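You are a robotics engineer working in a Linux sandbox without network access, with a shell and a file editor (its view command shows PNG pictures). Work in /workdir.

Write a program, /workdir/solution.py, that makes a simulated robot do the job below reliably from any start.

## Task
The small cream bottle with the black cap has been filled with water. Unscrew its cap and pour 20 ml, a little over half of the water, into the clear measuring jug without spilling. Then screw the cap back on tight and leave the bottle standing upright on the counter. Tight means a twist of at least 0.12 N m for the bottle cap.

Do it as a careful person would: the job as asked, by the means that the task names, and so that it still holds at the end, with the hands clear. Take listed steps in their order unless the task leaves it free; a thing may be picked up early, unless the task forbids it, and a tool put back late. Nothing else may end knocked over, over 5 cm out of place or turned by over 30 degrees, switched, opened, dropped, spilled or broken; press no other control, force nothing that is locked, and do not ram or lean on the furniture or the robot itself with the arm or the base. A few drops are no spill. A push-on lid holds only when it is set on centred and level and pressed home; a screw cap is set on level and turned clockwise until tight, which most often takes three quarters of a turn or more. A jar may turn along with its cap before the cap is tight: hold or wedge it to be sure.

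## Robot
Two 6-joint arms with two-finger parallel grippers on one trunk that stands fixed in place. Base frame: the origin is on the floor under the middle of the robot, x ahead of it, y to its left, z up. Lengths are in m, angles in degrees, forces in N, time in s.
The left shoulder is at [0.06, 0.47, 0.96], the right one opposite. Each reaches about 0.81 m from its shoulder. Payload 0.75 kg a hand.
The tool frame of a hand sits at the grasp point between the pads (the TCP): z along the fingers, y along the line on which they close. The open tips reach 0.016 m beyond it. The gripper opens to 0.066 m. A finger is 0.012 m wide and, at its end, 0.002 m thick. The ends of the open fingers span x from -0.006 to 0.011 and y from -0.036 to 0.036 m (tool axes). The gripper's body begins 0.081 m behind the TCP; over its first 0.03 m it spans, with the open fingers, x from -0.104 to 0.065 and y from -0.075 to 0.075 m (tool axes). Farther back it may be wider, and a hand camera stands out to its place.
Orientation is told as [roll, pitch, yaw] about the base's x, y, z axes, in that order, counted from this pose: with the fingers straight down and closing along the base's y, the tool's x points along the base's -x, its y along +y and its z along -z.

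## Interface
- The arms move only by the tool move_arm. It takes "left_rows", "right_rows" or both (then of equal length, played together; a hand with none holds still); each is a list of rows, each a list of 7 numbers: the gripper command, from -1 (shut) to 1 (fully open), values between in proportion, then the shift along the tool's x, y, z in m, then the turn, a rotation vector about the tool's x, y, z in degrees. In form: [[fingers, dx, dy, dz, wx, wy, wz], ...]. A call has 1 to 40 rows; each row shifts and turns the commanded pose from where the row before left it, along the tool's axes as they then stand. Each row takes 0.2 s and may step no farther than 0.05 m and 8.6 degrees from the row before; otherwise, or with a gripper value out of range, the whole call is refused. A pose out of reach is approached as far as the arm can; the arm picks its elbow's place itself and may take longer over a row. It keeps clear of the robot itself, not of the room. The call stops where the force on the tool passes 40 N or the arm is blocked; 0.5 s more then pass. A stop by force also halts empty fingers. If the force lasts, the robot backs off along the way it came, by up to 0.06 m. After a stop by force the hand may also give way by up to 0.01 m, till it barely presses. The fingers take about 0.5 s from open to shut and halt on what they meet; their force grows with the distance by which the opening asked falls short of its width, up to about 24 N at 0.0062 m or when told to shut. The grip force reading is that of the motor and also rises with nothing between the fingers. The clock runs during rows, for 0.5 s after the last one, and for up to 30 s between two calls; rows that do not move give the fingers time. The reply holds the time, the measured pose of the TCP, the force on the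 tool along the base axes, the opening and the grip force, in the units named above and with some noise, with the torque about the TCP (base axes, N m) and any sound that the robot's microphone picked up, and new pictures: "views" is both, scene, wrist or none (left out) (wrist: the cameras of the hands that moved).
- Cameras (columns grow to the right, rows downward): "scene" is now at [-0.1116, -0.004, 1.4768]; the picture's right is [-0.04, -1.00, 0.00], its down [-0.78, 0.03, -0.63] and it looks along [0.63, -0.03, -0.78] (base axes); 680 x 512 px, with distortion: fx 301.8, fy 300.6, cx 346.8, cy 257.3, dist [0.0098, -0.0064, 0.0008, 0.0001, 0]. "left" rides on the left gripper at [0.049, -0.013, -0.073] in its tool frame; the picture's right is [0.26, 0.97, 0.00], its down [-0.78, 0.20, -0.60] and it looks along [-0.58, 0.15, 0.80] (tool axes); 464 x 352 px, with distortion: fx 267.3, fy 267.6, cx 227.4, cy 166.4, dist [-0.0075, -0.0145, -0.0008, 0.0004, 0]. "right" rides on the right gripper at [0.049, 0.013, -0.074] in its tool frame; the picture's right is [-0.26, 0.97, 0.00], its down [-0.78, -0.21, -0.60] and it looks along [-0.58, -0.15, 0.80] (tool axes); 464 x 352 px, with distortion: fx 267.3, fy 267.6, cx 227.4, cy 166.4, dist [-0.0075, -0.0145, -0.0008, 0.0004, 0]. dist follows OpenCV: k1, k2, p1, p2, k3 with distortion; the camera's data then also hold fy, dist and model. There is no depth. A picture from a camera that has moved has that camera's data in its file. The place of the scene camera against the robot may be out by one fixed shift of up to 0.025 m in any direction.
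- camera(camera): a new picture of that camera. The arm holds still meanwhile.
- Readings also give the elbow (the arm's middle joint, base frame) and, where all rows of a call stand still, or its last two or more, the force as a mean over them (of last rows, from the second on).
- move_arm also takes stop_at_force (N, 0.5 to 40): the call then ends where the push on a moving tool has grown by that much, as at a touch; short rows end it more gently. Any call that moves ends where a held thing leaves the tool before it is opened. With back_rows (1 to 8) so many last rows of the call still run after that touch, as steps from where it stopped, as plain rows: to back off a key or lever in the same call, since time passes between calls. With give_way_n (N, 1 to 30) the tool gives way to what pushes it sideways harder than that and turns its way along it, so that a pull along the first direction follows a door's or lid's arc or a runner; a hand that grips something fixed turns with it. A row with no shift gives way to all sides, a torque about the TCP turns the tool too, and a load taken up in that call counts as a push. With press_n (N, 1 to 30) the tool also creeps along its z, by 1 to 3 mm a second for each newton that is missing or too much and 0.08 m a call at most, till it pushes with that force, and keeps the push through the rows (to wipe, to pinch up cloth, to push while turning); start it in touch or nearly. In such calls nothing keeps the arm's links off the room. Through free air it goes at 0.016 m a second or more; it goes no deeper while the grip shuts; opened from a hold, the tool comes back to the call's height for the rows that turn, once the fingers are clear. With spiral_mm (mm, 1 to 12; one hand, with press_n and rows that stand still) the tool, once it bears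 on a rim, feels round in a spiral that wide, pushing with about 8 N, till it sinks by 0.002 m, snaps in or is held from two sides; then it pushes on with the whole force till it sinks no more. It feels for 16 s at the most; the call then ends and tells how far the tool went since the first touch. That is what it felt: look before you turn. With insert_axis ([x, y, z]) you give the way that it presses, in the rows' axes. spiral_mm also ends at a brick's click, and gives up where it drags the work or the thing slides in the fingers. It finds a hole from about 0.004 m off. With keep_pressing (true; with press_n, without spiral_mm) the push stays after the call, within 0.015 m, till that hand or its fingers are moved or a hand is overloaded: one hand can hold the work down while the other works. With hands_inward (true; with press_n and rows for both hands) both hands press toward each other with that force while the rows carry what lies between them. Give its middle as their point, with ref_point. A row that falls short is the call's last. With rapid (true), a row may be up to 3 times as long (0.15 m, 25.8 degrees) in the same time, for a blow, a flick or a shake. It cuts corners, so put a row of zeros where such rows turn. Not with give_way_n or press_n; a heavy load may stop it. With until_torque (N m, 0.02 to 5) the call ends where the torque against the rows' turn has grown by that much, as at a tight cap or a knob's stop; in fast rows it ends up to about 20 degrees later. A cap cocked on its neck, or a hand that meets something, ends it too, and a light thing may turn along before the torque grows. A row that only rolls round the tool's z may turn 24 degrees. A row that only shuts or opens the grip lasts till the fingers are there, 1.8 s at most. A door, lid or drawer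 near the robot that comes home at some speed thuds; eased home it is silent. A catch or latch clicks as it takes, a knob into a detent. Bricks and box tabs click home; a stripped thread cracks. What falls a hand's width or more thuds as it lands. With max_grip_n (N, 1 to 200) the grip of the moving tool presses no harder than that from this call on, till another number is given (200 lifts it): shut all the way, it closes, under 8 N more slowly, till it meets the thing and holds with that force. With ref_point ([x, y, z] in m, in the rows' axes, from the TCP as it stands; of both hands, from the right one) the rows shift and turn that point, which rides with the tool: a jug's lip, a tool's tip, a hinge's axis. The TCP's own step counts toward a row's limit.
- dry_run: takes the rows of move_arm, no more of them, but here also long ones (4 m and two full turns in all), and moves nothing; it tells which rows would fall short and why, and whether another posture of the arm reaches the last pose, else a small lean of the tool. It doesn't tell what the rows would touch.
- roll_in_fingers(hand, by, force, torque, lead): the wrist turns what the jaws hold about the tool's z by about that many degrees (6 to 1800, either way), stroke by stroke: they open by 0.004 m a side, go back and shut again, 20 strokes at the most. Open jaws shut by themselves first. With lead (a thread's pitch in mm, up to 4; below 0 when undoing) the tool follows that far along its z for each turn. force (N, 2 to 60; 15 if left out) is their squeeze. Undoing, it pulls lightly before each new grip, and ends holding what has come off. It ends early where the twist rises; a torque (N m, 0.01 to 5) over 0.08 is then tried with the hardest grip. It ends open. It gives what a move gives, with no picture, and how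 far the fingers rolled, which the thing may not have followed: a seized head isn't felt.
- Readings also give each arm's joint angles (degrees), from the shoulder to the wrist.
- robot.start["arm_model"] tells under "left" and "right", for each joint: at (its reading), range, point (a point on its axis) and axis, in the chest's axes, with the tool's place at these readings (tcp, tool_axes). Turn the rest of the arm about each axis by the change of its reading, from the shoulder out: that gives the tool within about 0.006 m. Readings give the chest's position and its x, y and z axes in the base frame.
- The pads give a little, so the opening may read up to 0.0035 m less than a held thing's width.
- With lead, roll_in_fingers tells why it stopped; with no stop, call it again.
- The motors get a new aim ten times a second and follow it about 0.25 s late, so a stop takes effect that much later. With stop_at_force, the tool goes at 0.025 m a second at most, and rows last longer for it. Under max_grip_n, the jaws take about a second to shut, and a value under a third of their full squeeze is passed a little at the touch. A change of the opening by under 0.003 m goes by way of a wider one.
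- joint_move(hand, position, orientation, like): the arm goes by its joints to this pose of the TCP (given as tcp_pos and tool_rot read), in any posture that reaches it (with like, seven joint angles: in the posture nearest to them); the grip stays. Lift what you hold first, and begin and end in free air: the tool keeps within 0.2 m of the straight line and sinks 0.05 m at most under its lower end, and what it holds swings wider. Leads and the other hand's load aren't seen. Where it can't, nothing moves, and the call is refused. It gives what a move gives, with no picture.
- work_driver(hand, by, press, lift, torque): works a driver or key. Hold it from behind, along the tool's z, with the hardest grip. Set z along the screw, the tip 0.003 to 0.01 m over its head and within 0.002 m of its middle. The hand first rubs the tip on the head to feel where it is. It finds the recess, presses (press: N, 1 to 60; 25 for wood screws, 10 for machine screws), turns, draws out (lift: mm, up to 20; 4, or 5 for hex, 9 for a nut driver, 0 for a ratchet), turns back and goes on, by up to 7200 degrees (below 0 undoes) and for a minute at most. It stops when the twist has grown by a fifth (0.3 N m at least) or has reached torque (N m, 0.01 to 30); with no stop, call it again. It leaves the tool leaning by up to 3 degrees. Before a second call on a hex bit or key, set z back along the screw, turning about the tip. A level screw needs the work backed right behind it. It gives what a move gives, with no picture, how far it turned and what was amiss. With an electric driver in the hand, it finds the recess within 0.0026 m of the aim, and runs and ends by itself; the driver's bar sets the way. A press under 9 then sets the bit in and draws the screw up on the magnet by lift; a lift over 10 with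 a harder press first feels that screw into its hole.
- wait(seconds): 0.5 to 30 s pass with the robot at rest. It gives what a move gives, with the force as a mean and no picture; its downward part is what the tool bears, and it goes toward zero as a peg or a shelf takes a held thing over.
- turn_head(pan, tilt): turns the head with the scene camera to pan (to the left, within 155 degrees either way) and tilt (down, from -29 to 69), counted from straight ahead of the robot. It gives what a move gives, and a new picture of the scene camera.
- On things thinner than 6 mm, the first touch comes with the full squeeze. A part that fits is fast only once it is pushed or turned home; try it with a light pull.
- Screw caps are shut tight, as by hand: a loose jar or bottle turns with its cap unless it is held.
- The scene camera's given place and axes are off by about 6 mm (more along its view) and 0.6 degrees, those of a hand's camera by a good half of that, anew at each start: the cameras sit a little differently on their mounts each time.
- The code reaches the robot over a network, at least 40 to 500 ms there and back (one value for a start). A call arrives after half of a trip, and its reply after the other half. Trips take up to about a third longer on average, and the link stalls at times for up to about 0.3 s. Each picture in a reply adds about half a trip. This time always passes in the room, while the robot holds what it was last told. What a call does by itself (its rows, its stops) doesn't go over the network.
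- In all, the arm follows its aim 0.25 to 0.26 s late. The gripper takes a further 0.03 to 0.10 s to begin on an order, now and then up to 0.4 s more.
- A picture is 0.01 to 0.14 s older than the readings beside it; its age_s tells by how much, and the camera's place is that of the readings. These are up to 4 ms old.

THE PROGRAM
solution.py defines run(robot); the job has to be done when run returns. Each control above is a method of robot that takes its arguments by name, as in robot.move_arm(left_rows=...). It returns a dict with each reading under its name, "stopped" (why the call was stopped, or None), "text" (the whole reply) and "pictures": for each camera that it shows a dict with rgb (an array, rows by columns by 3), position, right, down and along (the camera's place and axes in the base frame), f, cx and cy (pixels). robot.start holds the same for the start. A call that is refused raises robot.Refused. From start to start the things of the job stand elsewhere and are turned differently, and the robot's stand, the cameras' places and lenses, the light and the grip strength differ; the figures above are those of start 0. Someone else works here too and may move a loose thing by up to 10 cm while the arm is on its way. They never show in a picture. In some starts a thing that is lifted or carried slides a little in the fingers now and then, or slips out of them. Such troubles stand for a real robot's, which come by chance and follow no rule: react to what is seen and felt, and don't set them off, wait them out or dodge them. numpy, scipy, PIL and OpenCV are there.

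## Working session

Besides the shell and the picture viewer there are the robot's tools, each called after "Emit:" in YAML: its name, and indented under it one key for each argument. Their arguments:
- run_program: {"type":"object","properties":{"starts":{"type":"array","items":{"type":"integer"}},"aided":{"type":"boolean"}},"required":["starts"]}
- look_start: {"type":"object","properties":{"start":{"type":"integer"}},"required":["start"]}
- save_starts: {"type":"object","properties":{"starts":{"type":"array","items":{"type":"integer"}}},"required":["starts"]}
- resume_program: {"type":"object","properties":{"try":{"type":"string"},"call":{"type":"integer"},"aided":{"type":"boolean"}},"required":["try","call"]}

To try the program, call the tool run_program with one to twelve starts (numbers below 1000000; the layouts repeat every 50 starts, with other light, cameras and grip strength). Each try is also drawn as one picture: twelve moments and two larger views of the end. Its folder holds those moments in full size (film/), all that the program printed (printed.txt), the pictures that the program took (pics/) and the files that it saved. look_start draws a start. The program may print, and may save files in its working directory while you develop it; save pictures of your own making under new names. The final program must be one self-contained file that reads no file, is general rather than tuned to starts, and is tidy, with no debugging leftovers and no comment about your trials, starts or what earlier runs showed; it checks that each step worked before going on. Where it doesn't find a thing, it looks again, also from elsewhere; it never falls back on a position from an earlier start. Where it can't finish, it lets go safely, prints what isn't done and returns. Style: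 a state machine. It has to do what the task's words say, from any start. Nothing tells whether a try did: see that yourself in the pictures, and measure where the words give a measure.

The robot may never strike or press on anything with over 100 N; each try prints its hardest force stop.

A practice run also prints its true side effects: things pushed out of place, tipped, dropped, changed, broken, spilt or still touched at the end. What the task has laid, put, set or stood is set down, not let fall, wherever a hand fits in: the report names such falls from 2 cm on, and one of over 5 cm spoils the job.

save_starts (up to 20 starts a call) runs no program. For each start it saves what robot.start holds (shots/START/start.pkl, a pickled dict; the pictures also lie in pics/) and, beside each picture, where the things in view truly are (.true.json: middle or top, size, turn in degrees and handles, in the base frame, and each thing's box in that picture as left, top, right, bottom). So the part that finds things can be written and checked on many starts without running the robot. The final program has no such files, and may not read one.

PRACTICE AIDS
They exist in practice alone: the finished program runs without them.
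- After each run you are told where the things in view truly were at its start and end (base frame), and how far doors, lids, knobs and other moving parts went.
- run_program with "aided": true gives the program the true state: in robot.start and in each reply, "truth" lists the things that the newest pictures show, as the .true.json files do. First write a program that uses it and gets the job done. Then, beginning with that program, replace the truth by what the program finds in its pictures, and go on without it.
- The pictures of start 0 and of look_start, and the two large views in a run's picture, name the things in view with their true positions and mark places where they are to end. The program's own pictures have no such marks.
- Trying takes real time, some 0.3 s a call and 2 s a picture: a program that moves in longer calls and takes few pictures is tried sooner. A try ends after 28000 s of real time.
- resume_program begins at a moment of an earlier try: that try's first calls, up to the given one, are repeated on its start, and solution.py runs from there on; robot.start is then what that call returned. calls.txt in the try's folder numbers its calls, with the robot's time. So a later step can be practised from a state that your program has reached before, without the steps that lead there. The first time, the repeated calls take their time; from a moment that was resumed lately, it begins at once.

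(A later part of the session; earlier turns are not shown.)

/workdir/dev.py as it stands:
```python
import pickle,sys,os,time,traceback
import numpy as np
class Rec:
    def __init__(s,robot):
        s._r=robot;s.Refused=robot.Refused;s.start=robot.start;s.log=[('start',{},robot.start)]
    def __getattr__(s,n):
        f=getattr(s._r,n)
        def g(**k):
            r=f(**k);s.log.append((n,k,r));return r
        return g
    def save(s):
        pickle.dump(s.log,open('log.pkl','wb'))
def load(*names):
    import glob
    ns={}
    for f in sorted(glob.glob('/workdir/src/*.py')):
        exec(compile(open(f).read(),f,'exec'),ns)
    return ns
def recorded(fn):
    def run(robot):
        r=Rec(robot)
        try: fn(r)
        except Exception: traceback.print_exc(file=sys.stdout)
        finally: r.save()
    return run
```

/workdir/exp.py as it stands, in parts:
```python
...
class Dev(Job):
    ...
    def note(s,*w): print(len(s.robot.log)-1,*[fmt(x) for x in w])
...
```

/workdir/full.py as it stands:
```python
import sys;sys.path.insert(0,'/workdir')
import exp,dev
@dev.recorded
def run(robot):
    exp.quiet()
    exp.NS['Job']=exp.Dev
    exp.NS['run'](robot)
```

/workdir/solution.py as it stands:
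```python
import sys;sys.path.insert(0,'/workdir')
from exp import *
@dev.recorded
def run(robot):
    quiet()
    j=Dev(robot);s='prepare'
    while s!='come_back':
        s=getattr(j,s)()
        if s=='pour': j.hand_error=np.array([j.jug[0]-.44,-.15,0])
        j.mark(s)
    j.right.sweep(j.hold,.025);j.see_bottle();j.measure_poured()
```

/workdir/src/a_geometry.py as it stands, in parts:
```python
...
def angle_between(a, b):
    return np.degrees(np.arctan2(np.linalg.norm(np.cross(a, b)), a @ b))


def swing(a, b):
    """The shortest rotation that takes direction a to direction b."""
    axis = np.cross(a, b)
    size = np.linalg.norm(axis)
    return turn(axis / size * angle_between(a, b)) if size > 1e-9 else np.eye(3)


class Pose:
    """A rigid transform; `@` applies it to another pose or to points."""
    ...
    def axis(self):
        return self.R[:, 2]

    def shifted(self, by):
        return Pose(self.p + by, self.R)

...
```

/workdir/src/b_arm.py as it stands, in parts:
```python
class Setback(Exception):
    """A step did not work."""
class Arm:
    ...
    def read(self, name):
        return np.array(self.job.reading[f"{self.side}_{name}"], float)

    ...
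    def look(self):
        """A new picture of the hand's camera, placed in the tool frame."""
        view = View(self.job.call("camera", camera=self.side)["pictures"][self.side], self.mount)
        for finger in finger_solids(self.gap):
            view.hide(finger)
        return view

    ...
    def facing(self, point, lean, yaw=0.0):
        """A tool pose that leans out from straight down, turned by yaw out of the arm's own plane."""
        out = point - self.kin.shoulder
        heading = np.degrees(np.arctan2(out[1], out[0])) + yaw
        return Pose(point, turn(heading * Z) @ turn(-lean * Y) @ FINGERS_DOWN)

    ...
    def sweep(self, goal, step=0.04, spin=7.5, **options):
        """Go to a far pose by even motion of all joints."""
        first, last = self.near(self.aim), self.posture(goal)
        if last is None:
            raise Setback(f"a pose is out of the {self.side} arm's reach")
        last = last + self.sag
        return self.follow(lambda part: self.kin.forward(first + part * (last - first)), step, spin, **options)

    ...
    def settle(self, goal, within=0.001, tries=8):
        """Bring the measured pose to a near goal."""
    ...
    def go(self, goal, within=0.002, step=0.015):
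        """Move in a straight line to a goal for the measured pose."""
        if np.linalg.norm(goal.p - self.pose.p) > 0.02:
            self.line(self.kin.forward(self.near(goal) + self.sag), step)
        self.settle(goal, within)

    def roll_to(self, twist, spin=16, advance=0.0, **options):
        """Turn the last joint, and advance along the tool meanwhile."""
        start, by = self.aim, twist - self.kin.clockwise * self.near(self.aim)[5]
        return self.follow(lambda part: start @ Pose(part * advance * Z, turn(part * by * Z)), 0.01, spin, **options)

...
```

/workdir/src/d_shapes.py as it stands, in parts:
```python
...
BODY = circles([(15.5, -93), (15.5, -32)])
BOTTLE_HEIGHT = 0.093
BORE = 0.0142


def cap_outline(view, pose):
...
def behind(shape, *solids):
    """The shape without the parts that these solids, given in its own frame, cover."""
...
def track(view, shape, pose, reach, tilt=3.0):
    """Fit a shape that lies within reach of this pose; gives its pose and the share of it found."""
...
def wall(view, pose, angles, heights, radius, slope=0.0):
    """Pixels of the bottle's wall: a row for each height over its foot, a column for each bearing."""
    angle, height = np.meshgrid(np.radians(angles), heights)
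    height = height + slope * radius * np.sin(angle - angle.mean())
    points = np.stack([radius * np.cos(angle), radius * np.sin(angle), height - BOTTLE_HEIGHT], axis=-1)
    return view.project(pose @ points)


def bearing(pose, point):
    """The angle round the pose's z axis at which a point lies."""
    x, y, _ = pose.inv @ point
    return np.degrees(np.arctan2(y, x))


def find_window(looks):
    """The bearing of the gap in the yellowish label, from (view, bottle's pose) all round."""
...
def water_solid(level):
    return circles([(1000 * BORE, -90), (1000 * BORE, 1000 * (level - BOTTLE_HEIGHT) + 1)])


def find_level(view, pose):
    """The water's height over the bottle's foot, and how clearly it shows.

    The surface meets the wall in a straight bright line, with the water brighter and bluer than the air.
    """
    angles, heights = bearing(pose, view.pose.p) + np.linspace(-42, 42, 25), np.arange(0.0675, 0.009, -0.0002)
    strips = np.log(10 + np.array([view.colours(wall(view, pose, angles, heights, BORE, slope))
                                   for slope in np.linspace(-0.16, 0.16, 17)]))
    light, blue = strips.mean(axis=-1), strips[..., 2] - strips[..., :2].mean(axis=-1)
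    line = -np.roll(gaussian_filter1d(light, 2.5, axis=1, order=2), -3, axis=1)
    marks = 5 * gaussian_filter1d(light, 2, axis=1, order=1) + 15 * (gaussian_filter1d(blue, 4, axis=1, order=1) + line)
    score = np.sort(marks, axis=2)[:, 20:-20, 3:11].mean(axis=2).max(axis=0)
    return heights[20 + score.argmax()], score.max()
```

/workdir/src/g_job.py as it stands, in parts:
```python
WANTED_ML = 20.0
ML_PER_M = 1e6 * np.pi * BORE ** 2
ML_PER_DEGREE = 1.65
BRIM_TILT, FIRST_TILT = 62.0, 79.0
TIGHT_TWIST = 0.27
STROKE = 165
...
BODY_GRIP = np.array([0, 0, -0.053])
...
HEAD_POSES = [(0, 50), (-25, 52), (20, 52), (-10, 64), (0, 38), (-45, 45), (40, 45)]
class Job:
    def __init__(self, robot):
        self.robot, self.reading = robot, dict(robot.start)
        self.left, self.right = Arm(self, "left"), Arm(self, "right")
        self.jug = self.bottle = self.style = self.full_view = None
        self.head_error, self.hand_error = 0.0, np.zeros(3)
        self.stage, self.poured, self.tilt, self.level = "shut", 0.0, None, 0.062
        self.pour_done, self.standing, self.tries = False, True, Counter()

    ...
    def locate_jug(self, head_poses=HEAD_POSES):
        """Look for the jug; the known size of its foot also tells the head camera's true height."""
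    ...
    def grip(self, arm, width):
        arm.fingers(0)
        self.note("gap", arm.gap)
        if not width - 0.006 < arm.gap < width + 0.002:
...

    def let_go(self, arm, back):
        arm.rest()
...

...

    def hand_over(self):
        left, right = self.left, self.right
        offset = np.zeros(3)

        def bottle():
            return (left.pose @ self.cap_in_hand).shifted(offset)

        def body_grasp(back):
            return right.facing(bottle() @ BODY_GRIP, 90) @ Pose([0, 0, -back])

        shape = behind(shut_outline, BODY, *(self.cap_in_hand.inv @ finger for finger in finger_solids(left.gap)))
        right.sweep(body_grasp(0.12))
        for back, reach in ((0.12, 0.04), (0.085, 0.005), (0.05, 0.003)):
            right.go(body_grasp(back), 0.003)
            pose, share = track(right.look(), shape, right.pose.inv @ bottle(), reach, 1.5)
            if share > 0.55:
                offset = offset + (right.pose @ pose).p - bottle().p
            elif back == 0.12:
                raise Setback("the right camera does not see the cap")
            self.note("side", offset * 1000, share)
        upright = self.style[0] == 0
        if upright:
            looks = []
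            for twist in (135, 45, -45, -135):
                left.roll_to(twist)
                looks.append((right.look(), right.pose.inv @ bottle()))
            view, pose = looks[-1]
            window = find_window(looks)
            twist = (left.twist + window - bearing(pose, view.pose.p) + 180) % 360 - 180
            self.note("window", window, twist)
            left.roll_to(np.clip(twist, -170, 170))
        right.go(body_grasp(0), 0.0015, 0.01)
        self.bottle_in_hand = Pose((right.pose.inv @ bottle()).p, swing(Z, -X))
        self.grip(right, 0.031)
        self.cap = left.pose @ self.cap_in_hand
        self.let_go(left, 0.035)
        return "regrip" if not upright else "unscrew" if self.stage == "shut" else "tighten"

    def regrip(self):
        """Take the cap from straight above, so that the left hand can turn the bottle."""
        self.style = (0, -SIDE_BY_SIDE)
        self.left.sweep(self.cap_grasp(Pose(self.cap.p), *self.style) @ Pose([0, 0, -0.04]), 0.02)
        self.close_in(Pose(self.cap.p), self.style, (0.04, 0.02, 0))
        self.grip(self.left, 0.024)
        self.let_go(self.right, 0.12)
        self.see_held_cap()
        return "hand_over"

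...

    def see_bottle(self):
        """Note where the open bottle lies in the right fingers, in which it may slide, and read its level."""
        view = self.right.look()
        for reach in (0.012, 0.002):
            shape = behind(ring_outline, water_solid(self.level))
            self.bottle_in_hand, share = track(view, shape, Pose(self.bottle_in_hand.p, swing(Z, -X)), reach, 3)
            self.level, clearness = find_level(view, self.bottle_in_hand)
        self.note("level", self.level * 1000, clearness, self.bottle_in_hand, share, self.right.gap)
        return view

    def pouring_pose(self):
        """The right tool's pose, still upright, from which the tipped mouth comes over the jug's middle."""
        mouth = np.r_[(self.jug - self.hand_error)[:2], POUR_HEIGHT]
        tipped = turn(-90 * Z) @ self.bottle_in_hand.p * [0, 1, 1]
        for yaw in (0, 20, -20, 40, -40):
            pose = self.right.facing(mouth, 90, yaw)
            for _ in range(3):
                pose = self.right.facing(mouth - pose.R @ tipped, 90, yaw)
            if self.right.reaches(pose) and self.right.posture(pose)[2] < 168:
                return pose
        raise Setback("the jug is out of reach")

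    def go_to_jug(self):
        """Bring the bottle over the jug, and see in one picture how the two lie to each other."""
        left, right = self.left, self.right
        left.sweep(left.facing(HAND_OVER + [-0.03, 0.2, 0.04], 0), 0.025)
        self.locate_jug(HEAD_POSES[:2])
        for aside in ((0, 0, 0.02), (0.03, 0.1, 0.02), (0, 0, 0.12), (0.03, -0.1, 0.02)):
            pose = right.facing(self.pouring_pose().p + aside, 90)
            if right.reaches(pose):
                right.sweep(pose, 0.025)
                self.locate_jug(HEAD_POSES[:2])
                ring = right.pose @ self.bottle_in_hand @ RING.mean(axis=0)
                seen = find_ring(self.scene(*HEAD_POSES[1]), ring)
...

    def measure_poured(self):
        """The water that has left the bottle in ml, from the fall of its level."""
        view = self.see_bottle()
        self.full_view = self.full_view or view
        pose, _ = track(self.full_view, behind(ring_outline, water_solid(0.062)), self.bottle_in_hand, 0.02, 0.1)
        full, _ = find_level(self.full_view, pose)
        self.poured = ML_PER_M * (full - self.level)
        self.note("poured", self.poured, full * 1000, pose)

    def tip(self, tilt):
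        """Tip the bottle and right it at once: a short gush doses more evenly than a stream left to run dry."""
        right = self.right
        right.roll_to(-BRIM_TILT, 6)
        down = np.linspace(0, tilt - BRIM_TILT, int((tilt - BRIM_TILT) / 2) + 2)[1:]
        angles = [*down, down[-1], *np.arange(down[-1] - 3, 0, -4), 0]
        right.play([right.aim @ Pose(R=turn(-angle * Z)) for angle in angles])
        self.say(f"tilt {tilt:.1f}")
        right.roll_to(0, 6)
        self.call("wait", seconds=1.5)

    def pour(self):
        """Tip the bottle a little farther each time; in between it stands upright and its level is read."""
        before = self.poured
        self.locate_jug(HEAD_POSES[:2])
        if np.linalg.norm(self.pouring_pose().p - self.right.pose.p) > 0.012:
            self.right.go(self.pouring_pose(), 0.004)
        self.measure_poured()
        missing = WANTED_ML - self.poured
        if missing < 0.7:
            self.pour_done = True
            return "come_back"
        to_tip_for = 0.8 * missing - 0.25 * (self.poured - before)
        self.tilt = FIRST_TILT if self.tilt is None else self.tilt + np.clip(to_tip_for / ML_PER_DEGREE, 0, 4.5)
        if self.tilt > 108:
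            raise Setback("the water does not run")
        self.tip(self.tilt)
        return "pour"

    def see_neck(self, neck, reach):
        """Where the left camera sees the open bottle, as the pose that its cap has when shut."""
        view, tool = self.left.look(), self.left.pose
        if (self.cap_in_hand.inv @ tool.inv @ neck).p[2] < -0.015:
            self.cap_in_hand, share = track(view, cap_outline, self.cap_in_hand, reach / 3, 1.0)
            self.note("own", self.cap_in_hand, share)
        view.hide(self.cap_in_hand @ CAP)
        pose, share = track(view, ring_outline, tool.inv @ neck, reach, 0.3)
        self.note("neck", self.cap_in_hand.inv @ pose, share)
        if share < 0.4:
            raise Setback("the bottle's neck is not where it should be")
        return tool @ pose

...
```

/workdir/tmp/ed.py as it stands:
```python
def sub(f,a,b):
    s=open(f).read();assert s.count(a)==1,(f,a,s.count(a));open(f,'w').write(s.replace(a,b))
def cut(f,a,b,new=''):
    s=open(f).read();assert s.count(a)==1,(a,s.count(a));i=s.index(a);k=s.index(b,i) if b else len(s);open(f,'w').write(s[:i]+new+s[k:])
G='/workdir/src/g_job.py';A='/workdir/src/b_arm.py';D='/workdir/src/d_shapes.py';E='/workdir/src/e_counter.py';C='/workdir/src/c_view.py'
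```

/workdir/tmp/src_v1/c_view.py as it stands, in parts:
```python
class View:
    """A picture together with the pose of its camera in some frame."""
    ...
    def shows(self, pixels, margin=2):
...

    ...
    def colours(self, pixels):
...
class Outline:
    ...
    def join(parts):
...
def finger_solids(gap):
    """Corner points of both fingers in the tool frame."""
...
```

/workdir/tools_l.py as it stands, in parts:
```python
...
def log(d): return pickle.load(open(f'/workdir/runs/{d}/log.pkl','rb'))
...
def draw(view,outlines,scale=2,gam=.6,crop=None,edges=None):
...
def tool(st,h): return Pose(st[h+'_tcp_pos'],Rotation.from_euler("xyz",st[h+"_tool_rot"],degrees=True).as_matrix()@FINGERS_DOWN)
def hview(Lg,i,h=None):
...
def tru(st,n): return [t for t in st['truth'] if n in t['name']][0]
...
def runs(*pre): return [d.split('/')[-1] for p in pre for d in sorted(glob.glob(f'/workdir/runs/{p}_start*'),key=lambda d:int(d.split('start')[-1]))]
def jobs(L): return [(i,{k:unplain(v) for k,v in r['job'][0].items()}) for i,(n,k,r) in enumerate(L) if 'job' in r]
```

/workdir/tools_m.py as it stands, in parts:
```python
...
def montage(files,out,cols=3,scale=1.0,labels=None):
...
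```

View /workdir/tmp/a.png

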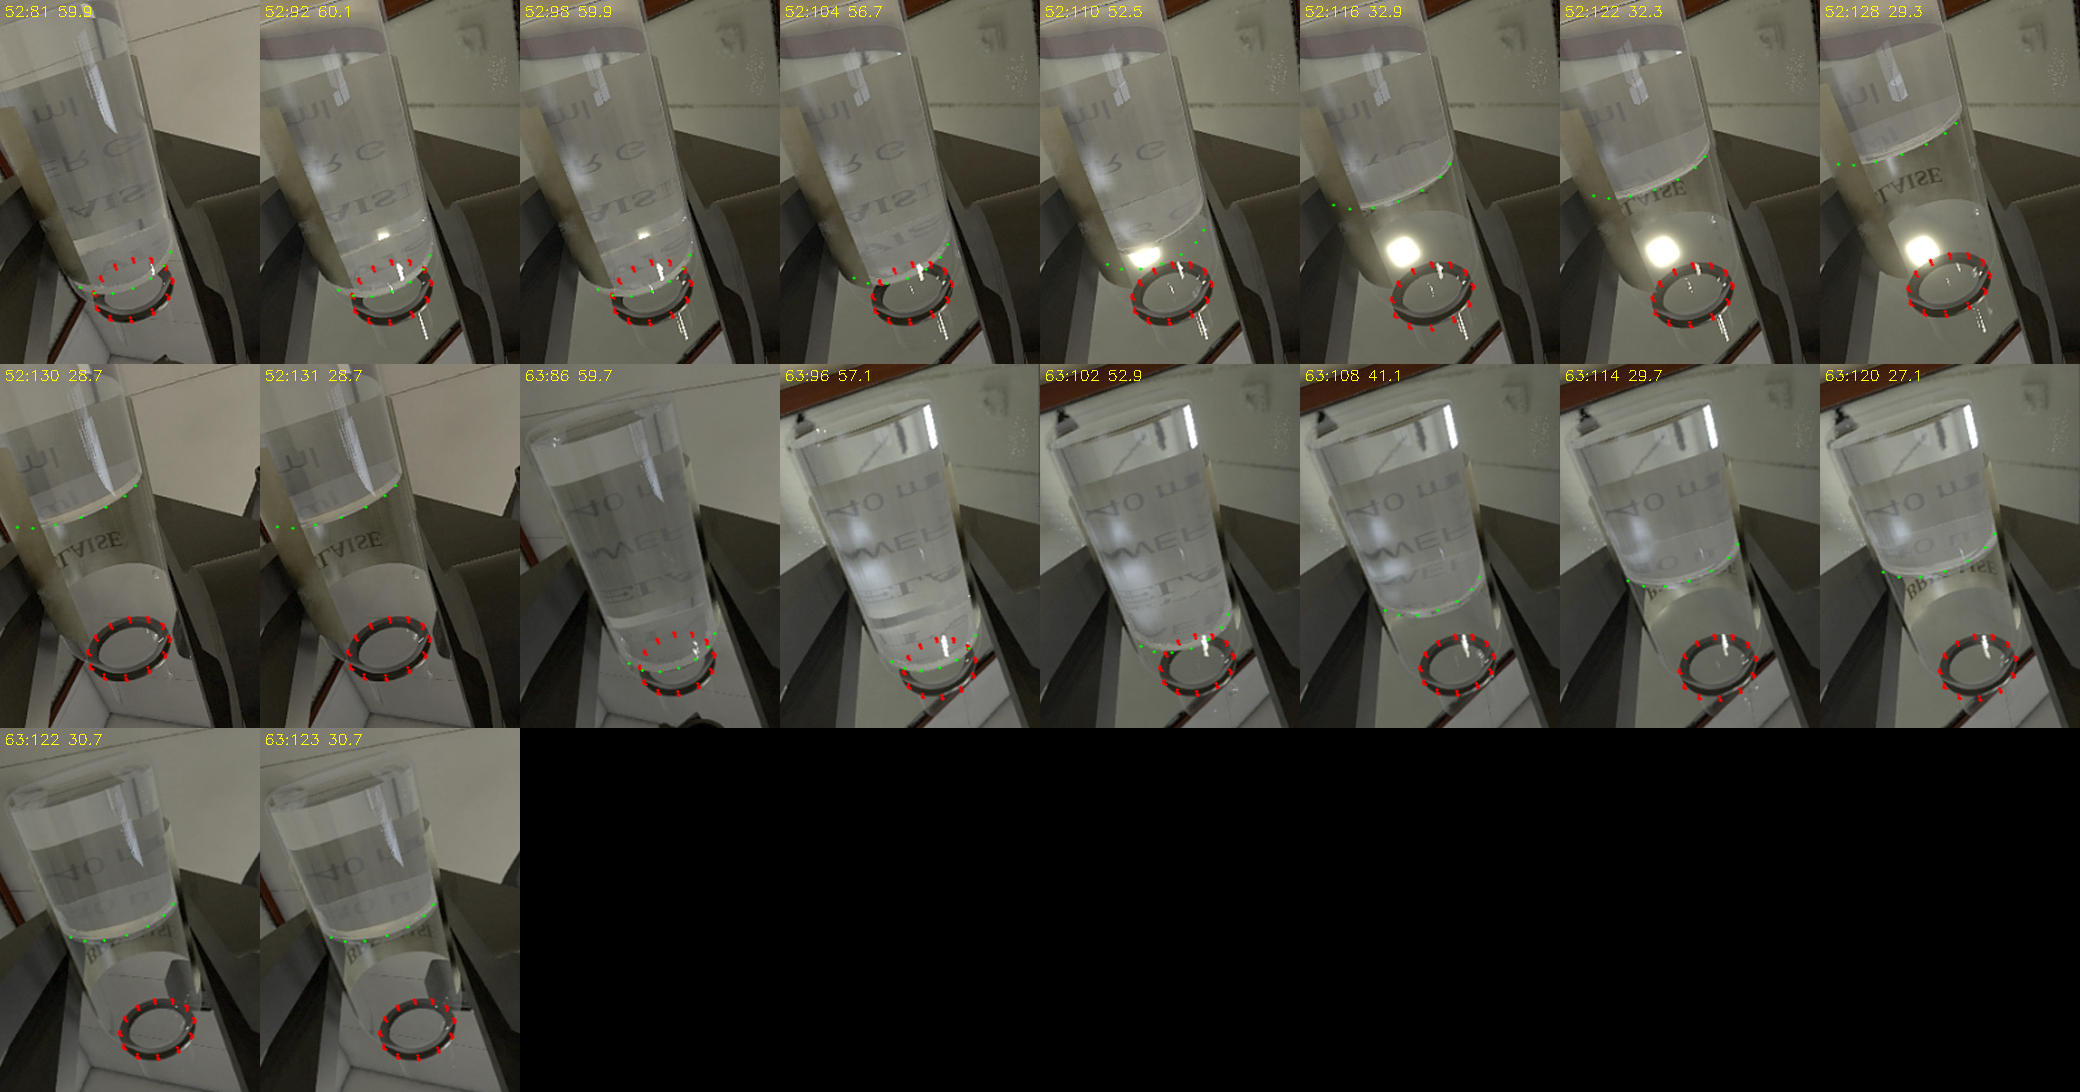

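```bash
cd /workdir && python - <<'EOF'
exec(open('/workdir/tmp/ed.py').read())
open(D,'a').write('''

def see_open_bottle(view, place, level):
    """Fit the bottle that stands in the right hand, from about this place and level.

    Gives its pose, the share of its ring that was found, its level and how clearly that shows.
    """
    for reach in (0.012, 0.002):
        shape = behind(ring_outline, water_solid(level))
        starts = [Pose(place + 0.02 * lean * Z, swing(Z, [-1, 0, lean])) for lean in (-0.1, -0.03, 0.04)]
        pose, share = max((track(view, shape, start, reach, 2) for start in starts), key=lambda fit: fit[1])
        found, clearness = find_level(view, pose)
        place, level = pose.p - 0.02 * pose.axis[2] * Z, found if clearness > CLEAR_LEVEL else level
    return pose, share, level, clearness
''')
sub(D,'BORE = 0.0142\n','BORE = 0.0142\nCLEAR_LEVEL = 0.11\n')
sub('/workdir/src/a_geometry.py','np.linalg.norm(np.cross(a, b)), a @ b)','np.linalg.norm(np.cross(a, b)), np.dot(a, b))')
EOF
cat > tmp/lv4.py <<'EOF'
from tools_l import *
import time
for d in runs('021','022','027'):
    L=log(d);place=np.array([-.051,0,-.005]);lv=.062;o=[]
    for l in open(f'runs/{d}/out.txt'):
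        w=l.split()
        if len(w)>2 and w[1]=='level':
            v,st=hview(L,int(w[0]),'right');t=time.time()
            p,s,lv,c=see_open_bottle(v,place,lv);place=p.p-.02*p.axis[2]*Z
            o.append(f'{lv*1000:.1f}/{p.axis[2]*100:.0f}/{s*10:.0f}'+(f'!{c:.2f}' if c<.2 else ''))
    print(d[9:],' '.join(o))
print(time.time()-t)
EOF
./py tmp/lv4.py
```

```text
3 60.7/-4/9 60.5/-4/9 51.5/-9/9 32.9/-11/8 32.5/-11/8 31.7/-10/8
7 58.7/5/8 60.1/-2/7 58.9/4/6 52.5/0/6 37.7/0/8 29.7/-1/8 27.9/2/8
12 60.3/-1/9 58.9/5/8!0.18 58.9/4/8!0.11 46.5/-0/8 26.9/-2/8 26.5/-2/9
13 61.5/-7/9 61.7/-9/8 44.7/-6/9 29.7/-6/9 27.5/-4/8
15 46.3/-12/6!0.16 61.1/-9/9 36.7/-9/9 24.5/-9/9 23.7/-8/8
16 61.3/-7/9 60.3/-2/7 43.9/-7/8 30.3/-5/8 27.1/-4/9 23.9/2/8
17 59.9/5/10 60.3/3/9!0.19 45.5/-2/8 29.3/1/7 29.9/-0/9
18 59.9/5/9 62.5/-10/9 62.1/-10/9 49.7/-2/8 31.7/-1/9 31.1/0/8
19 59.5/6/9 60.5/3/7 59.5/-5/8 46.7/-1/8 30.5/-1/8 28.5/3/9
20 61.1/-7/10 61.7/-9/7 50.9/-5/8 29.5/-5/8 28.7/-5/8
21 61.3/-7/9 62.7/-11/7 45.1/-2/8 33.9/-5/8 33.1/-4/8 32.7/-5/8 28.7/-4/8 26.3/0/7 27.3/-3/9
22 60.7/-2/8 62.1/-8/7 54.3/-1/6 40.7/1/8 29.5/2/8 30.3/1/9
23 61.3/-2/10 61.7/-2/9 47.5/7/9 32.7/6/9 32.5/6/9 26.3/6/9 24.9/8/8
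24 59.3/2/9 61.1/-4/6 58.1/-11/7 41.9/-10/8 30.3/-10/8 26.5/-4/8
25 60.3/-1/9 60.1/3/7 55.7/-4/8 39.1/-5/8 33.5/-3/8 28.5/-4/8 26.9/-1/9
26 59.5/4/9 62.5/-11/9 48.3/-3/9 31.3/-5/9 26.7/1/7
50 59.3/5/9 62.1/-9/8 61.7/-9/9 54.7/-1/8 44.3/0/8!0.15 34.9/-3/9 31.5/-2/9 29.1/-1/8 28.3/0/9 28.3/-0/9
51 61.1/-8/9 61.3/-9/8 55.1/-1/8 47.7/-8/9 35.1/-8/9 31.3/-8/9 29.3/-8/9 28.7/-7/8 27.5/-5/8
52 59.9/-4/9 61.1/-9/9 60.9/-9/8 57.1/-10/8 57.1/-9/9!0.05 35.7/-9/9 32.5/-8/9 29.5/-9/9 29.1/-8/10 29.1/-8/10
58 61.5/-3/9 61.3/4/7 60.7/4/8 56.7/-2/8 44.1/5/9 35.3/6/9 31.1/6/8 29.5/4/8 28.7/6/9 29.5/5/9
60 61.5/-7/10 61.7/-8/9 60.9/-8/9 55.1/-2/9 44.1/-2/9!0.15 33.7/-2/9 30.1/-2/9 29.7/-1/9 29.9/-1/9
63 61.1/-7/10 60.3/-2/8 53.5/-5/9 41.1/-6/9 33.7/-7/9 31.3/-8/9 30.9/-7/9 30.9/-7/9
65 46.3/-11/6!0.15 60.5/-2/6 45.5/-6/8!0.12 33.7/0/7 30.7/0/7 29.5/-2/8 27.5/2/8 27.5/2/8
66 61.3/-7/9 59.1/4/8 52.3/-0/8 42.1/-5/8 34.1/-5/9 30.3/-5/8 29.9/-5/8 29.9/-5/8
1.1372885704040527
```

```bash
cd /workdir && python - <<'EOF'
exec(open('/workdir/tmp/ed.py').read())
cut(D,'def find_level(view, pose):',None,'''def find_level(view, pose, lowest, highest):
    """The water's height over the bottle's foot, and how clearly it shows.

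    The surface meets the wall in a straight bright line, with the water brighter and bluer than the air.
    """
    angles = bearing(pose, view.pose.p) + np.linspace(-42, 42, 25)
    heights = np.arange(highest + 0.004, lowest - 0.004, -0.0002)
    strips = np.log(10 + np.array([view.colours(wall(view, pose, angles, heights, BORE, slope))
                                   for slope in np.linspace(-0.16, 0.16, 17)]))
    light, blue = strips.mean(axis=-1), strips[..., 2] - strips[..., :2].mean(axis=-1)
    line = -np.roll(gaussian_filter1d(light, 2.5, axis=1, order=2), -3, axis=1)
    marks = 5 * gaussian_filter1d(light, 2, axis=1, order=1) + 15 * (gaussian_filter1d(blue, 4, axis=1, order=1) + line)
    score = np.sort(marks, axis=2)[:, 20:-20, 3:11].mean(axis=2).max(axis=0)
    return heights[20 + score.argmax()], score.max()


def fit_open_bottle(view, place, level, reach):
    """Fit the ring of the bottle in the right hand; its lean shows only once the water has left it free."""
    shape = behind(ring_outline, water_solid(level))
    leans = (-0.02,) if level > 0.05 else (-0.09, -0.03, 0.03)
    fits = [track(view, shape, Pose(place, swing(Z, [-1, 0, lean])), reach, 2) for lean in leans]
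    return max(fits, key=lambda fit: fit[1])
''')
EOF
cat > tmp/lv4.py <<'EOF'
from tools_l import *
import time
for d in runs('021','022','027'):
    L=log(d);place=np.array([-.051,0,-.005]);lv=None;o=[]
    for l in open(f'runs/{d}/out.txt'):
        w=l.split()
        if len(w)>2 and w[1]=='level':
            v,st=hview(L,int(w[0]),'right');t=time.time()
            rng=(.054,.064) if lv is None else (.013,min(.064,lv+.004));cur=lv or .061
            for reach in (.012,.002):
                p,s=fit_open_bottle(v,place,cur,reach);f,c=find_level(v,p,*rng);place=p.p
                if c>CLEAR_LEVEL: cur=f
            lv=cur
            o.append(f'{lv*1000:.1f}/{p.axis[2]*100:.0f}'+(f'/s{s*10:.0f}' if s<.65 else '')+(f'!{c:.2f}' if c<.2 else ''))
    print(d[9:],' '.join(o))
print(time.time()-t)
EOF
./py tmp/lv4.py
```

```text
3 60.4/-3 60.4/-3 51.8/-10 33.0/-11 32.4/-11 31.6/-9
7 60.2/-1 60.0/-1 60.0/-2/s6 52.0/1/s6 37.6/0 29.6/-1 28.0/1
12 60.0/-0 60.2/-1!0.20 57.8/-1!0.12 46.6/-0 26.6/-2 26.4/-2
13 60.4/-1 60.6/-3 44.6/-6 29.6/-6 27.4/-4
15 61.0/-7!0.10 60.4/-4 36.6/-9 24.4/-9 23.6/-8
16 60.2/-1 60.2/-1 43.4/-5 30.0/-4 27.0/-3 24.4/1
17 61.2/-1 61.6/-3!0.20 44.8/-1 29.8/-0 29.8/-0
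18 61.2/-0 61.0/-2 60.8/-2 49.2/-1 31.4/-1 31.0/0
19 61.0/-1 61.8/-3 58.8/-4 46.6/-1 30.2/-0 29.0/2
20 60.0/-2 60.4/-3 50.4/-4 29.4/-5 28.6/-5
21 60.2/-1 61.6/-4/s6 45.0/-2 33.6/-4 32.8/-4 32.4/-4 28.2/-3 26.2/0 27.2/-3
22 60.6/-1 61.0/-2 55.6/-2 40.6/1 30.6/1 30.0/2
23 61.2/-1 61.6/-1 47.8/7 32.2/7 31.6/8 25.2/7 25.4/7
24 60.4/-3 60.8/-2/s6 56.4/-4/s6 41.8/-10 30.2/-9 28.6/-8
25 60.4/-0 58.6/-2/s3 55.4/-3 39.0/-5 34.2/-4 28.4/-4 27.0/-1
26 60.4/-1 60.8/-2 48.8/-4 31.2/-4 28.2/-1
50 60.2/-0 60.6/-1 60.0/-0 54.4/1 44.8/-1!0.15 34.6/-2 31.2/-2 30.2/-3 28.6/-1 28.8/-1
51 60.4/-4 60.4/-4 56.0/-5 47.8/-8 35.0/-8 31.2/-8 29.2/-8 28.0/-6 28.2/-6
52 59.8/-3 60.0/-4 60.0/-4 56.2/-7 56.2/-6!0.04 35.6/-9 32.4/-8 29.6/-8 29.0/-8 29.0/-8
58 61.2/-2 62.2/-2 62.0/-3 56.2/-0 44.2/5 35.2/6 31.2/6 29.4/4 28.6/6 29.2/5
60 60.6/-1 60.6/-1 59.8/-1 54.4/0 44.0/-1!0.15 33.6/-2 30.0/-1 29.6/-1 29.8/-1
63 60.0/-1 57.6/-2/s4 53.0/-4 41.4/-6 33.4/-7 31.0/-7 30.8/-7 30.8/-7
65 60.4/-5!0.12 60.4/-1/s6 45.4/-6!0.12 33.8/0 30.4/0 28.4/1 28.2/1 27.8/2
66 60.2/-1 60.2/-1 52.8/-2 41.8/-5 33.8/-5 30.0/-4 29.8/-5 30.0/-5
0.938685417175293
```

```bash
cd /workdir && cat > tmp/x.py <<'EOF'
from tools_l import *
ims=[]
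for d,n in (('022_start15',0),('027_start65',0),('027_start65',2),('021_start12',2),('022_start25',1),('027_start50',4)):
    L=log(d);i=[int(l.split()[0]) for l in open(f'runs/{d}/out.txt') if ' level ' in l][n]
    v,st=hview(L,i,'right');ims.append(draw(v,[],1.7,.7,(130,40,200,240)))
montage(ims,'tmp/a.png',6,1)
EOF
./py tmp/x.py
```

```text
(no output)
```

View /workdir/tmp/a.png

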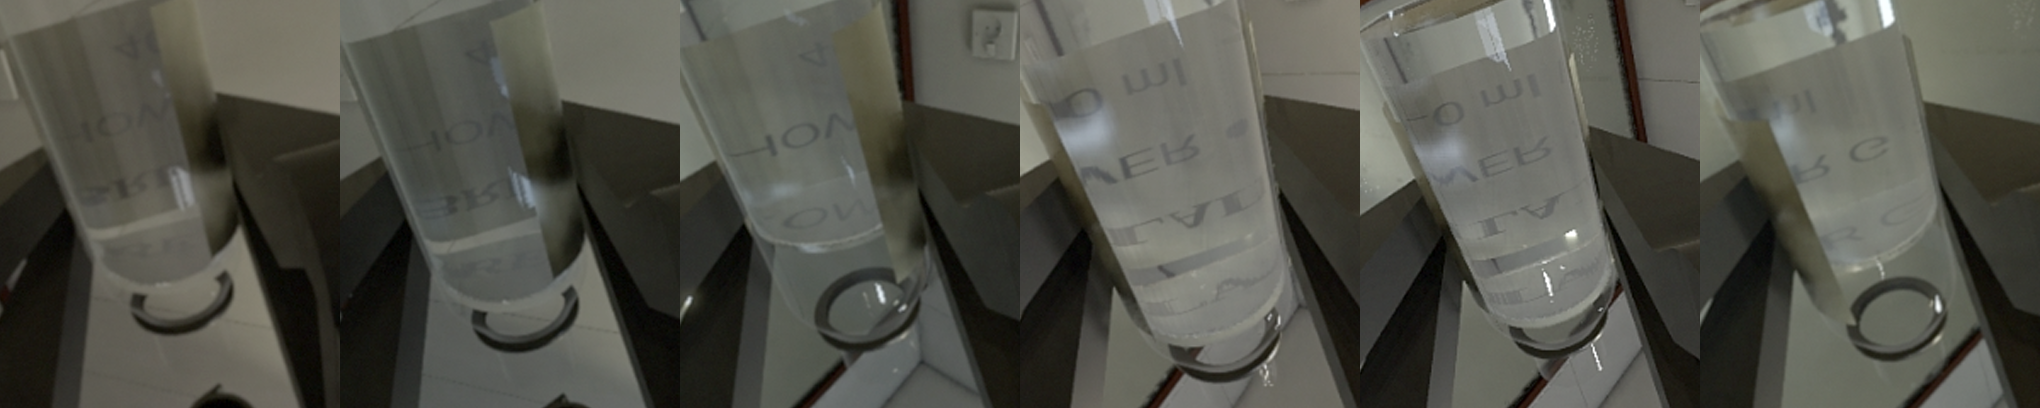

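```bash
cd /workdir && cat > tmp/win.py <<'EOF'
from tools_l import *
W=[]
for d in runs('020','021','022','027'):
    try: L=log(d)
    except Exception: continue
    T=open(f'runs/{d}/out.txt').read().split('\n')
    k=[l for l in T if ' window ' in l]
    if not k: continue
    i=int(k[0].split()[0]);off=np.array([l for l in T if ' side ' in l and int(l.split()[0])<i][-1].split('[')[1].split(']')[0].split(),float)/1000
    c=[j for m,j in jobs(L) if m<i][-1]['cap_in_hand'];looks=[];yaw=[]
    for m in (i-6,i-4,i-2,i):
        v,st=hview(L,m,'right');b=(tool(st,'left')@c).shifted(off)
        looks.append((v.picture,(v.pose.p,v.pose.R),plainp:=(lambda p:(p.p,p.R))(tool(st,'right').inv@b)))
        yaw.append(tru(st,'shower')['yaw']-np.degrees(np.arctan2(b.R[1,0],b.R[0,0])))
    y=np.degrees(np.angle(np.exp(1j*np.radians(yaw)).mean()))
    W.append((d,looks,y,int(k[0].split()[2])))
pickle.dump(W,open('tmp/win.pkl','wb'))
print(' '.join(f'{d[9:]}:{(w-y+180)%360-180:.0f}' for d,_,y,w in W))
EOF
./py tmp/win.py
```

```text
2:111 3:88 4:112 6:68 7:129 9:72 10:112 11:110 12:106 14:91 3:88 7:126 12:109 13:94 15:65 16:87 17:92 18:106 19:103 20:71 21:66 22:94 23:87 24:103 25:99 26:71 50:121 51:105 52:114 58:109 60:112 63:88 65:60 66:86
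```

```bash
cd /workdir && cat > tmp/win2.py <<'EOF'
from tools_l import *
W=pickle.load(open('tmp/win.pkl','rb'));rows=[]
for d,looks,y,w in [W[k] for k in (0,3,4,5,11,14,20,25,26,32)]:
    row=np.zeros((2,60,540,3),np.uint8)
    for k,(pic,m,p) in enumerate(looks):
        v=View(pic,Pose(*m));p=Pose(*p);b=bearing(p,v.pose.p);A=b+np.arange(-66,67,2/3)
        im=v.colours(wall(v,p,A,np.linspace(.06,.01,60),.0155))[...,::-1]
        im=(255*np.clip(im/np.percentile(im,98),0,1)).astype('uint8')
        row[k%2][:,np.round(((A-y-95+180)%360)*1.5).astype(int)%540]=im
    r=np.vstack(row).copy();cv2.putText(r,d[9:],(2,14),0,.5,(0,255,255));cv2.line(r,(270,0),(270,8),(0,0,255),2);rows.append(r)
montage(rows,'tmp/a.png',2,1.6)
EOF
./py tmp/win2.py
```

```text
(no output)
```

View /workdir/tmp/a.png

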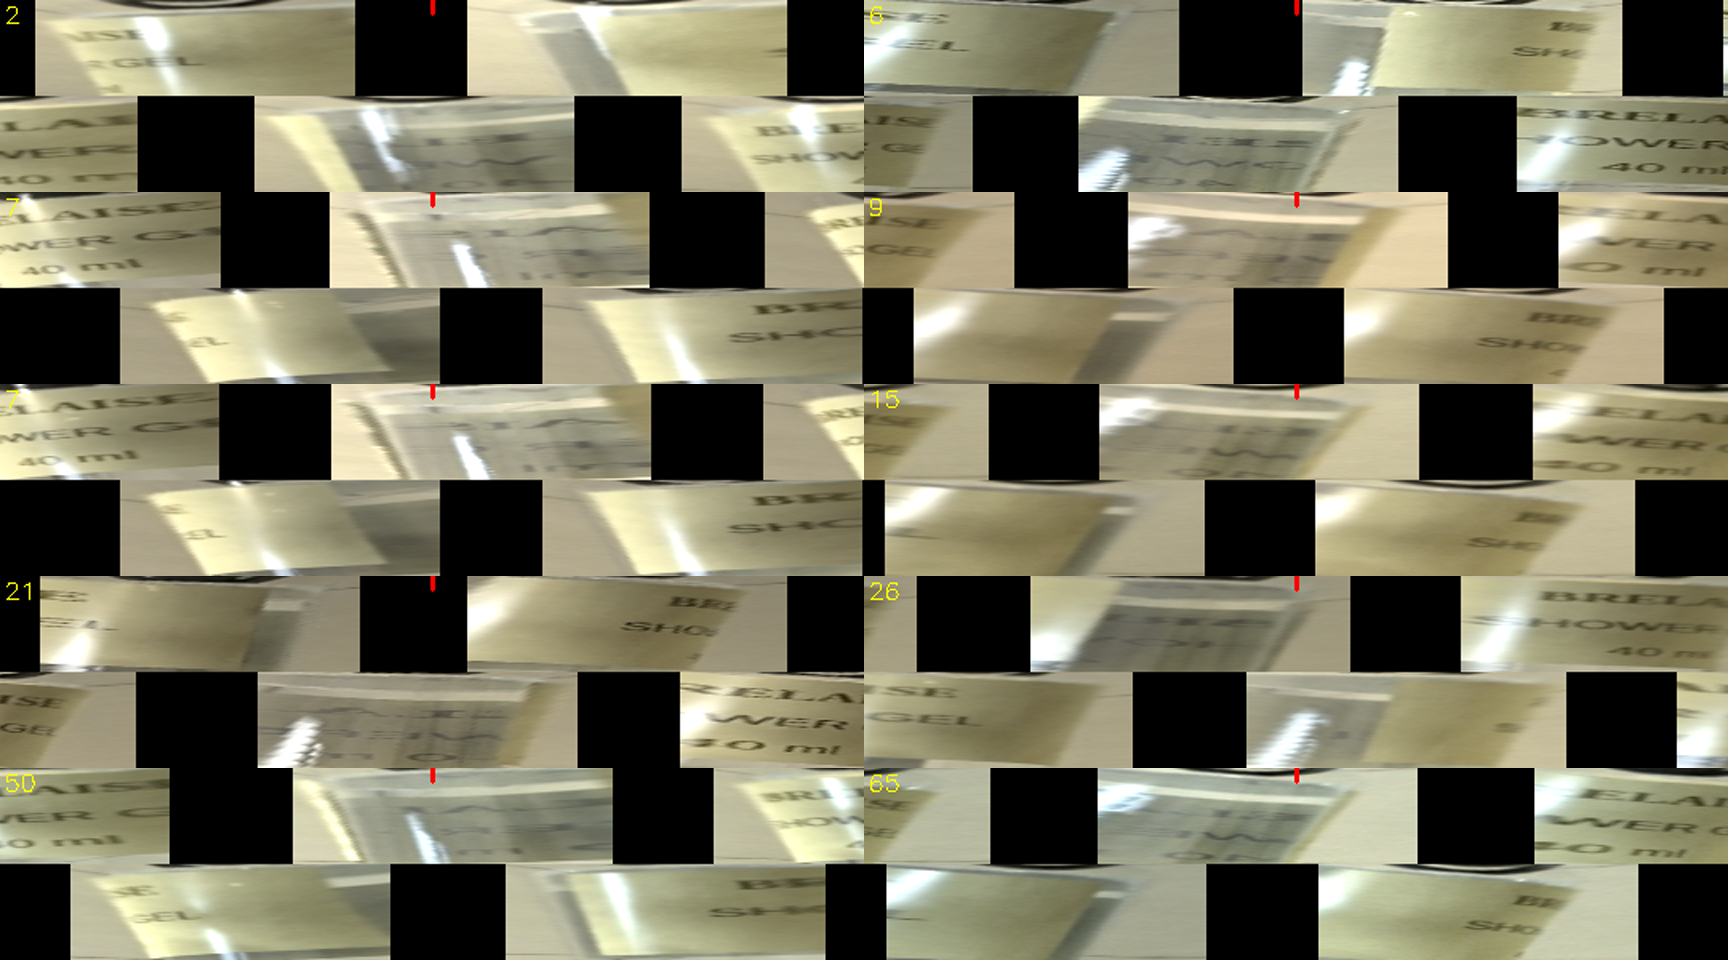

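```bash
cd /workdir && cat > tmp/win3.py <<'EOF'
from tools_l import *
W={d:y for d,_,y,w in pickle.load(open('tmp/win.pkl','rb'))};R=[]
for d,y in W.items():
    L=log(d);T=open(f'runs/{d}/out.txt').read().split('\n')
    i=int([l for l in T if ' window ' in l][0].split()[0])
    sides=[int(l.split()[0]) for l in T if ' side ' in l and int(l.split()[0])<i][-3:]
    c=[j for m,j in jobs(L) if m<i][-1]['cap_in_hand'];link=Pose();o=[]
    for m,reach in zip(sides,(.04,.005,.003)):
        v,st=hview(L,m,'right');Lp,Rp=tool(st,'left'),tool(st,'right')
        shape=behind(shut_outline,BODY,*(c.inv@f for f in finger_solids(st['left_finger_gap'])))
        p,s=track(v,shape,Rp.inv@link@Lp@c,reach,float(sys.argv[1]))
        if s>.55: link=Rp@p@(Lp@c).inv
        o.append(f'{p.axis[1]*100:.0f},{p.axis[2]*100:.0f}/{s*10:.0f}')
    looks=[]
    for m in (i-6,i-4,i-2,i):
        v,st=hview(L,m,'right');looks.append((v,tool(st,'right').inv@link@tool(st,'left')@c))
    e=(find_window(looks)-y+180)%360-180;R.append(e)
    fin=[l for l in T if ' level ' in l]
    print(d[9:],*o,f'{e:.0f}',(fin[-1].split('][')[1].split()[2][:-1] if fin else ''),end=' | ')
print('\n',np.mean(R),np.std(R))
EOF
./py tmp/win3.py 4
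```

```text
2 4,-14/10 7,-15/10 10,-14/9 87  | 3 -6,-15/9 -4,-15/10 -3,-16/9 88  | 4 10,3/10 11,5/10 10,6/10 85  | 6 -5,2/10 -7,3/10 -7,5/10 98  | 7 8,2/10 13,7/10 12,8/7 114  | 9 -8,1/10 -8,1/10 -10,3/10 90  | 10 -0,-7/10 1,-9/10 -1,-4/10 97  | 11 2,-7/10 2,-6/10 -0,-2/10 101  | 12 -2,-1/10 0,1/10 1,4/10 94  | 14 2,1/10 -1,2/10 -2,3/10 106  | 3 -4,-12/9 -3,-14/10 -2,-15/10 88 -0.083 | 7 9,2/10 12,7/10 12,9/8 111 0.011 | 12 -0,-2/10 3,-2/10 -0,4/10 97 -0.008 | 13 -8,-6/10 -6,-5/10 -6,-4/10 100 -0.035 | 15 -12,1/10 -14,-4/10 -14,0/10 89 -0.076 | 16 -5,-4/10 -4,-6/9 -4,-2/9 99 0.025 | 17 -4,-4/10 -5,1/10 -3,1/8 98 0.009 | 18 7,4/10 9,8/10 9,9/10 94 0.009 | 19 5,-1/10 8,3/9 7,4/9 97 0.035 | 20 -1,-6/10 -2,-8/10 -3,-3/10 80 -0.044 | 21 -1,2/10 -6,-1/10 -5,1/10 96 -0.021 | 22 4,6/10 3,9/10 4,9/9 82 0.023 | 23 4,1/10 3,2/10 2,4/10 93 0.080 | 24 -1,-2/10 0,0/10 -1,2/10 97 -0.071 | 25 2,-6/10 3,-8/9 3,-3/8 90 -0.018 | 26 -5,3/10 -5,4/10 -7,4/10 89 0.007 | 50 9,-7/10 8,-9/9 8,-6/10 103 0.004 | 51 2,-8/10 3,-10/10 3,-5/10 99 -0.069 | 52 4,-12/10 8,-13/9 9,-14/9 90 -0.071 | 58 4,-4/10 5,-4/10 6,0/10 91 0.072 | 60 2,-7/10 2,-7/10 5,-2/10 91 0.001 | 63 -6,-5/10 -8,-6/10 -5,-2/10 94 -0.063 | 65 -11,1/10 -14,-4/10 -14,-3/10 87 0.019 | 66 -3,-4/10 -3,-5/10 -5,-3/10 92 -0.043 | 
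 94.34689030786576 7.29869482580603
```

```bash
cd /workdir && python - <<'EOF'
exec(open('/workdir/tmp/ed.py').read())
cut(G,'    def hand_over(self):','    def regrip','''    def hand_over(self):
        """Take the body with the right hand, so that its camera looks through the gap in the label."""
        left, right = self.left, self.right
        link = Pose()

        def bottle():
            return link @ left.pose @ self.cap_in_hand

        def body_grasp(back):
            plain = right.facing(bottle() @ BODY_GRIP, 90)
            return Pose(plain.p, swing(Z, bottle().axis) @ plain.R) @ Pose([0, 0, -back])

        shape = behind(shut_outline, BODY, *(self.cap_in_hand.inv @ finger for finger in finger_solids(left.gap)))
        right.sweep(body_grasp(0.12))
        for back, reach in ((0.12, 0.04), (0.085, 0.005), (0.05, 0.003)):
            right.go(body_grasp(back), 0.003)
            pose, share = track(right.look(), shape, right.pose.inv @ bottle(), reach, 4)
            if share > 0.55:
                link = right.pose @ pose @ (left.pose @ self.cap_in_hand).inv
            elif back == 0.12:
                raise Setback("the right camera does not see the cap")
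            self.note("side", pose, share)
        upright = self.style[0] == 0
        if upright:
            looks = []
            for twist in (135, 45, -45, -135):
                left.roll_to(twist)
                looks.append((right.look(), right.pose.inv @ bottle()))
            view, pose = looks[-1]
            twist = (left.twist + find_window(looks) - bearing(pose, view.pose.p) + 180) % 360 - 180
            self.note("window", twist)
            left.roll_to(np.clip(twist, -170, 170))
            pose, share = track(right.look(), shape, right.pose.inv @ bottle(), 0.004, 4)
            if share > 0.55:
                link = right.pose @ pose @ (left.pose @ self.cap_in_hand).inv
            self.note("side", pose, share)
        right.go(body_grasp(0), 0.0015, 0.01)
        self.bottle_in_hand = right.pose.inv @ bottle()
        self.grip(right, 0.031)
        self.cap = left.pose @ self.cap_in_hand
        self.let_go(left, 0.035)
        return "regrip" if not upright else "unscrew" if self.stage == "shut" else "tighten"

''')
sub(G,'''            pose, share = track(right.look(), shape, right.pose.inv @ bottle(), 0.004, 4)
            if share > 0.55:
                link = right.pose @ pose @ (left.pose @ self.cap_in_hand).inv
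            self.note("side", pose, share)
''','')
sub(G,'self.style, (0.04, 0.02, 0))','self.style, (0.04, 0.02, 0), level=True)')
cut(G,'    def see_bottle(self):','    def pouring_pose','''    def see_bottle(self):
        """Note where the open bottle lies in the right fingers, in which it may slide; tells if its level shows."""
        view = self.right.look()
        bounds = (0.054, 0.064) if self.full is None else (0.013, min(0.064, self.level + 0.004))
        for reach in (0.012, 0.002):
            pose, share = fit_open_bottle(view, self.bottle_in_hand.p, self.level, reach)
            if share > 0.5:
                self.bottle_in_hand = pose
            level, clearness = find_level(view, self.bottle_in_hand, *bounds)
            if clearness > CLEAR_LEVEL:
                self.level = level
        self.note("level", level * 1000, clearness, pose, share, self.right.gap)
        if share > 0.5 and clearness > CLEAR_LEVEL:
            self.full = self.full or self.level
            return True
        return False

    def read_level(self):
        """Where glare or the background hides the level, look from other places."""
        right = self.right
        for elsewhere in (self.hold, right.facing(right.pose.p / 2 + self.hold.p / 2, 90), None):
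            if self.see_bottle():
                return
            if elsewhere is None:
                raise Setback("the water's level cannot be read")
            right.sweep(elsewhere, 0.025)

    @property
    def poured(self):
        """The water that has left the bottle, in ml."""
        return ML_PER_M * (self.full - self.level) if self.full else 0.0

''')
cut(G,'    def measure_poured(self):','    def tip(')
cut(G,'    def pour(self):','    def see_neck','''    def pour(self):
        """Tip the bottle a little farther each time; in between it stands upright and its level is read."""
        right, before = self.right, self.poured
        self.read_level()
        self.note("poured", self.poured)
        missing = WANTED_ML - self.poured
        if missing < 0.5:
            self.pour_done = True
            return "come_back"
        if self.tilt > LAST_TILT:
            raise Setback("the water does not run")
        self.bring_over_jug()
        self.tilt += np.clip((0.8 * missing - 0.25 * (self.poured - before)) / ML_PER_DEGREE, 0.2, TILT_STEP)
        self.tip(self.tilt)
        return "pour"

''')
sub(G,'''    def tip(self, tilt):''','''    def bring_over_jug(self):
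        """Follow the jug, which may have been moved, till the bottle is in place beside its middle."""
        for _ in range(4):
            if not self.locate_jug(HEAD_POSES[:3]):
                self.right.sweep(self.hold, 0.025)
                if not self.locate_jug():
                    raise Setback("the jug was not found")
                self.right.sweep(self.pouring_pose(), 0.025)
                return self.right.settle(self.pouring_pose(), 0.004)
            off = np.linalg.norm(self.pouring_pose().p - self.right.pose.p)
            if off < 0.012:
                return
            if off > 0.04:
                self.right.sweep(self.pouring_pose(), 0.025)
            self.right.go(self.pouring_pose(), 0.004)
        raise Setback("the bottle does not come to rest over the jug")

    def tip(self, tilt):''')
sub(G,'BRIM_TILT, FIRST_TILT = 62.0, 79.0\n','BRIM_TILT, FIRST_TILT, TILT_STEP, LAST_TILT = 62.0, 79.0, 4.5, 105.0\n')
sub(G,'self.style = self.full_view = None','self.style = self.full = None')
sub(G,'self.stage, self.poured, self.tilt, self.level = "shut", 0.0, None, 0.062','self.stage, self.tilt, self.level = "shut", FIRST_TILT - TILT_STEP, 0.061')
EOF
cp full.py solution.py
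```

```text
(no output)
```

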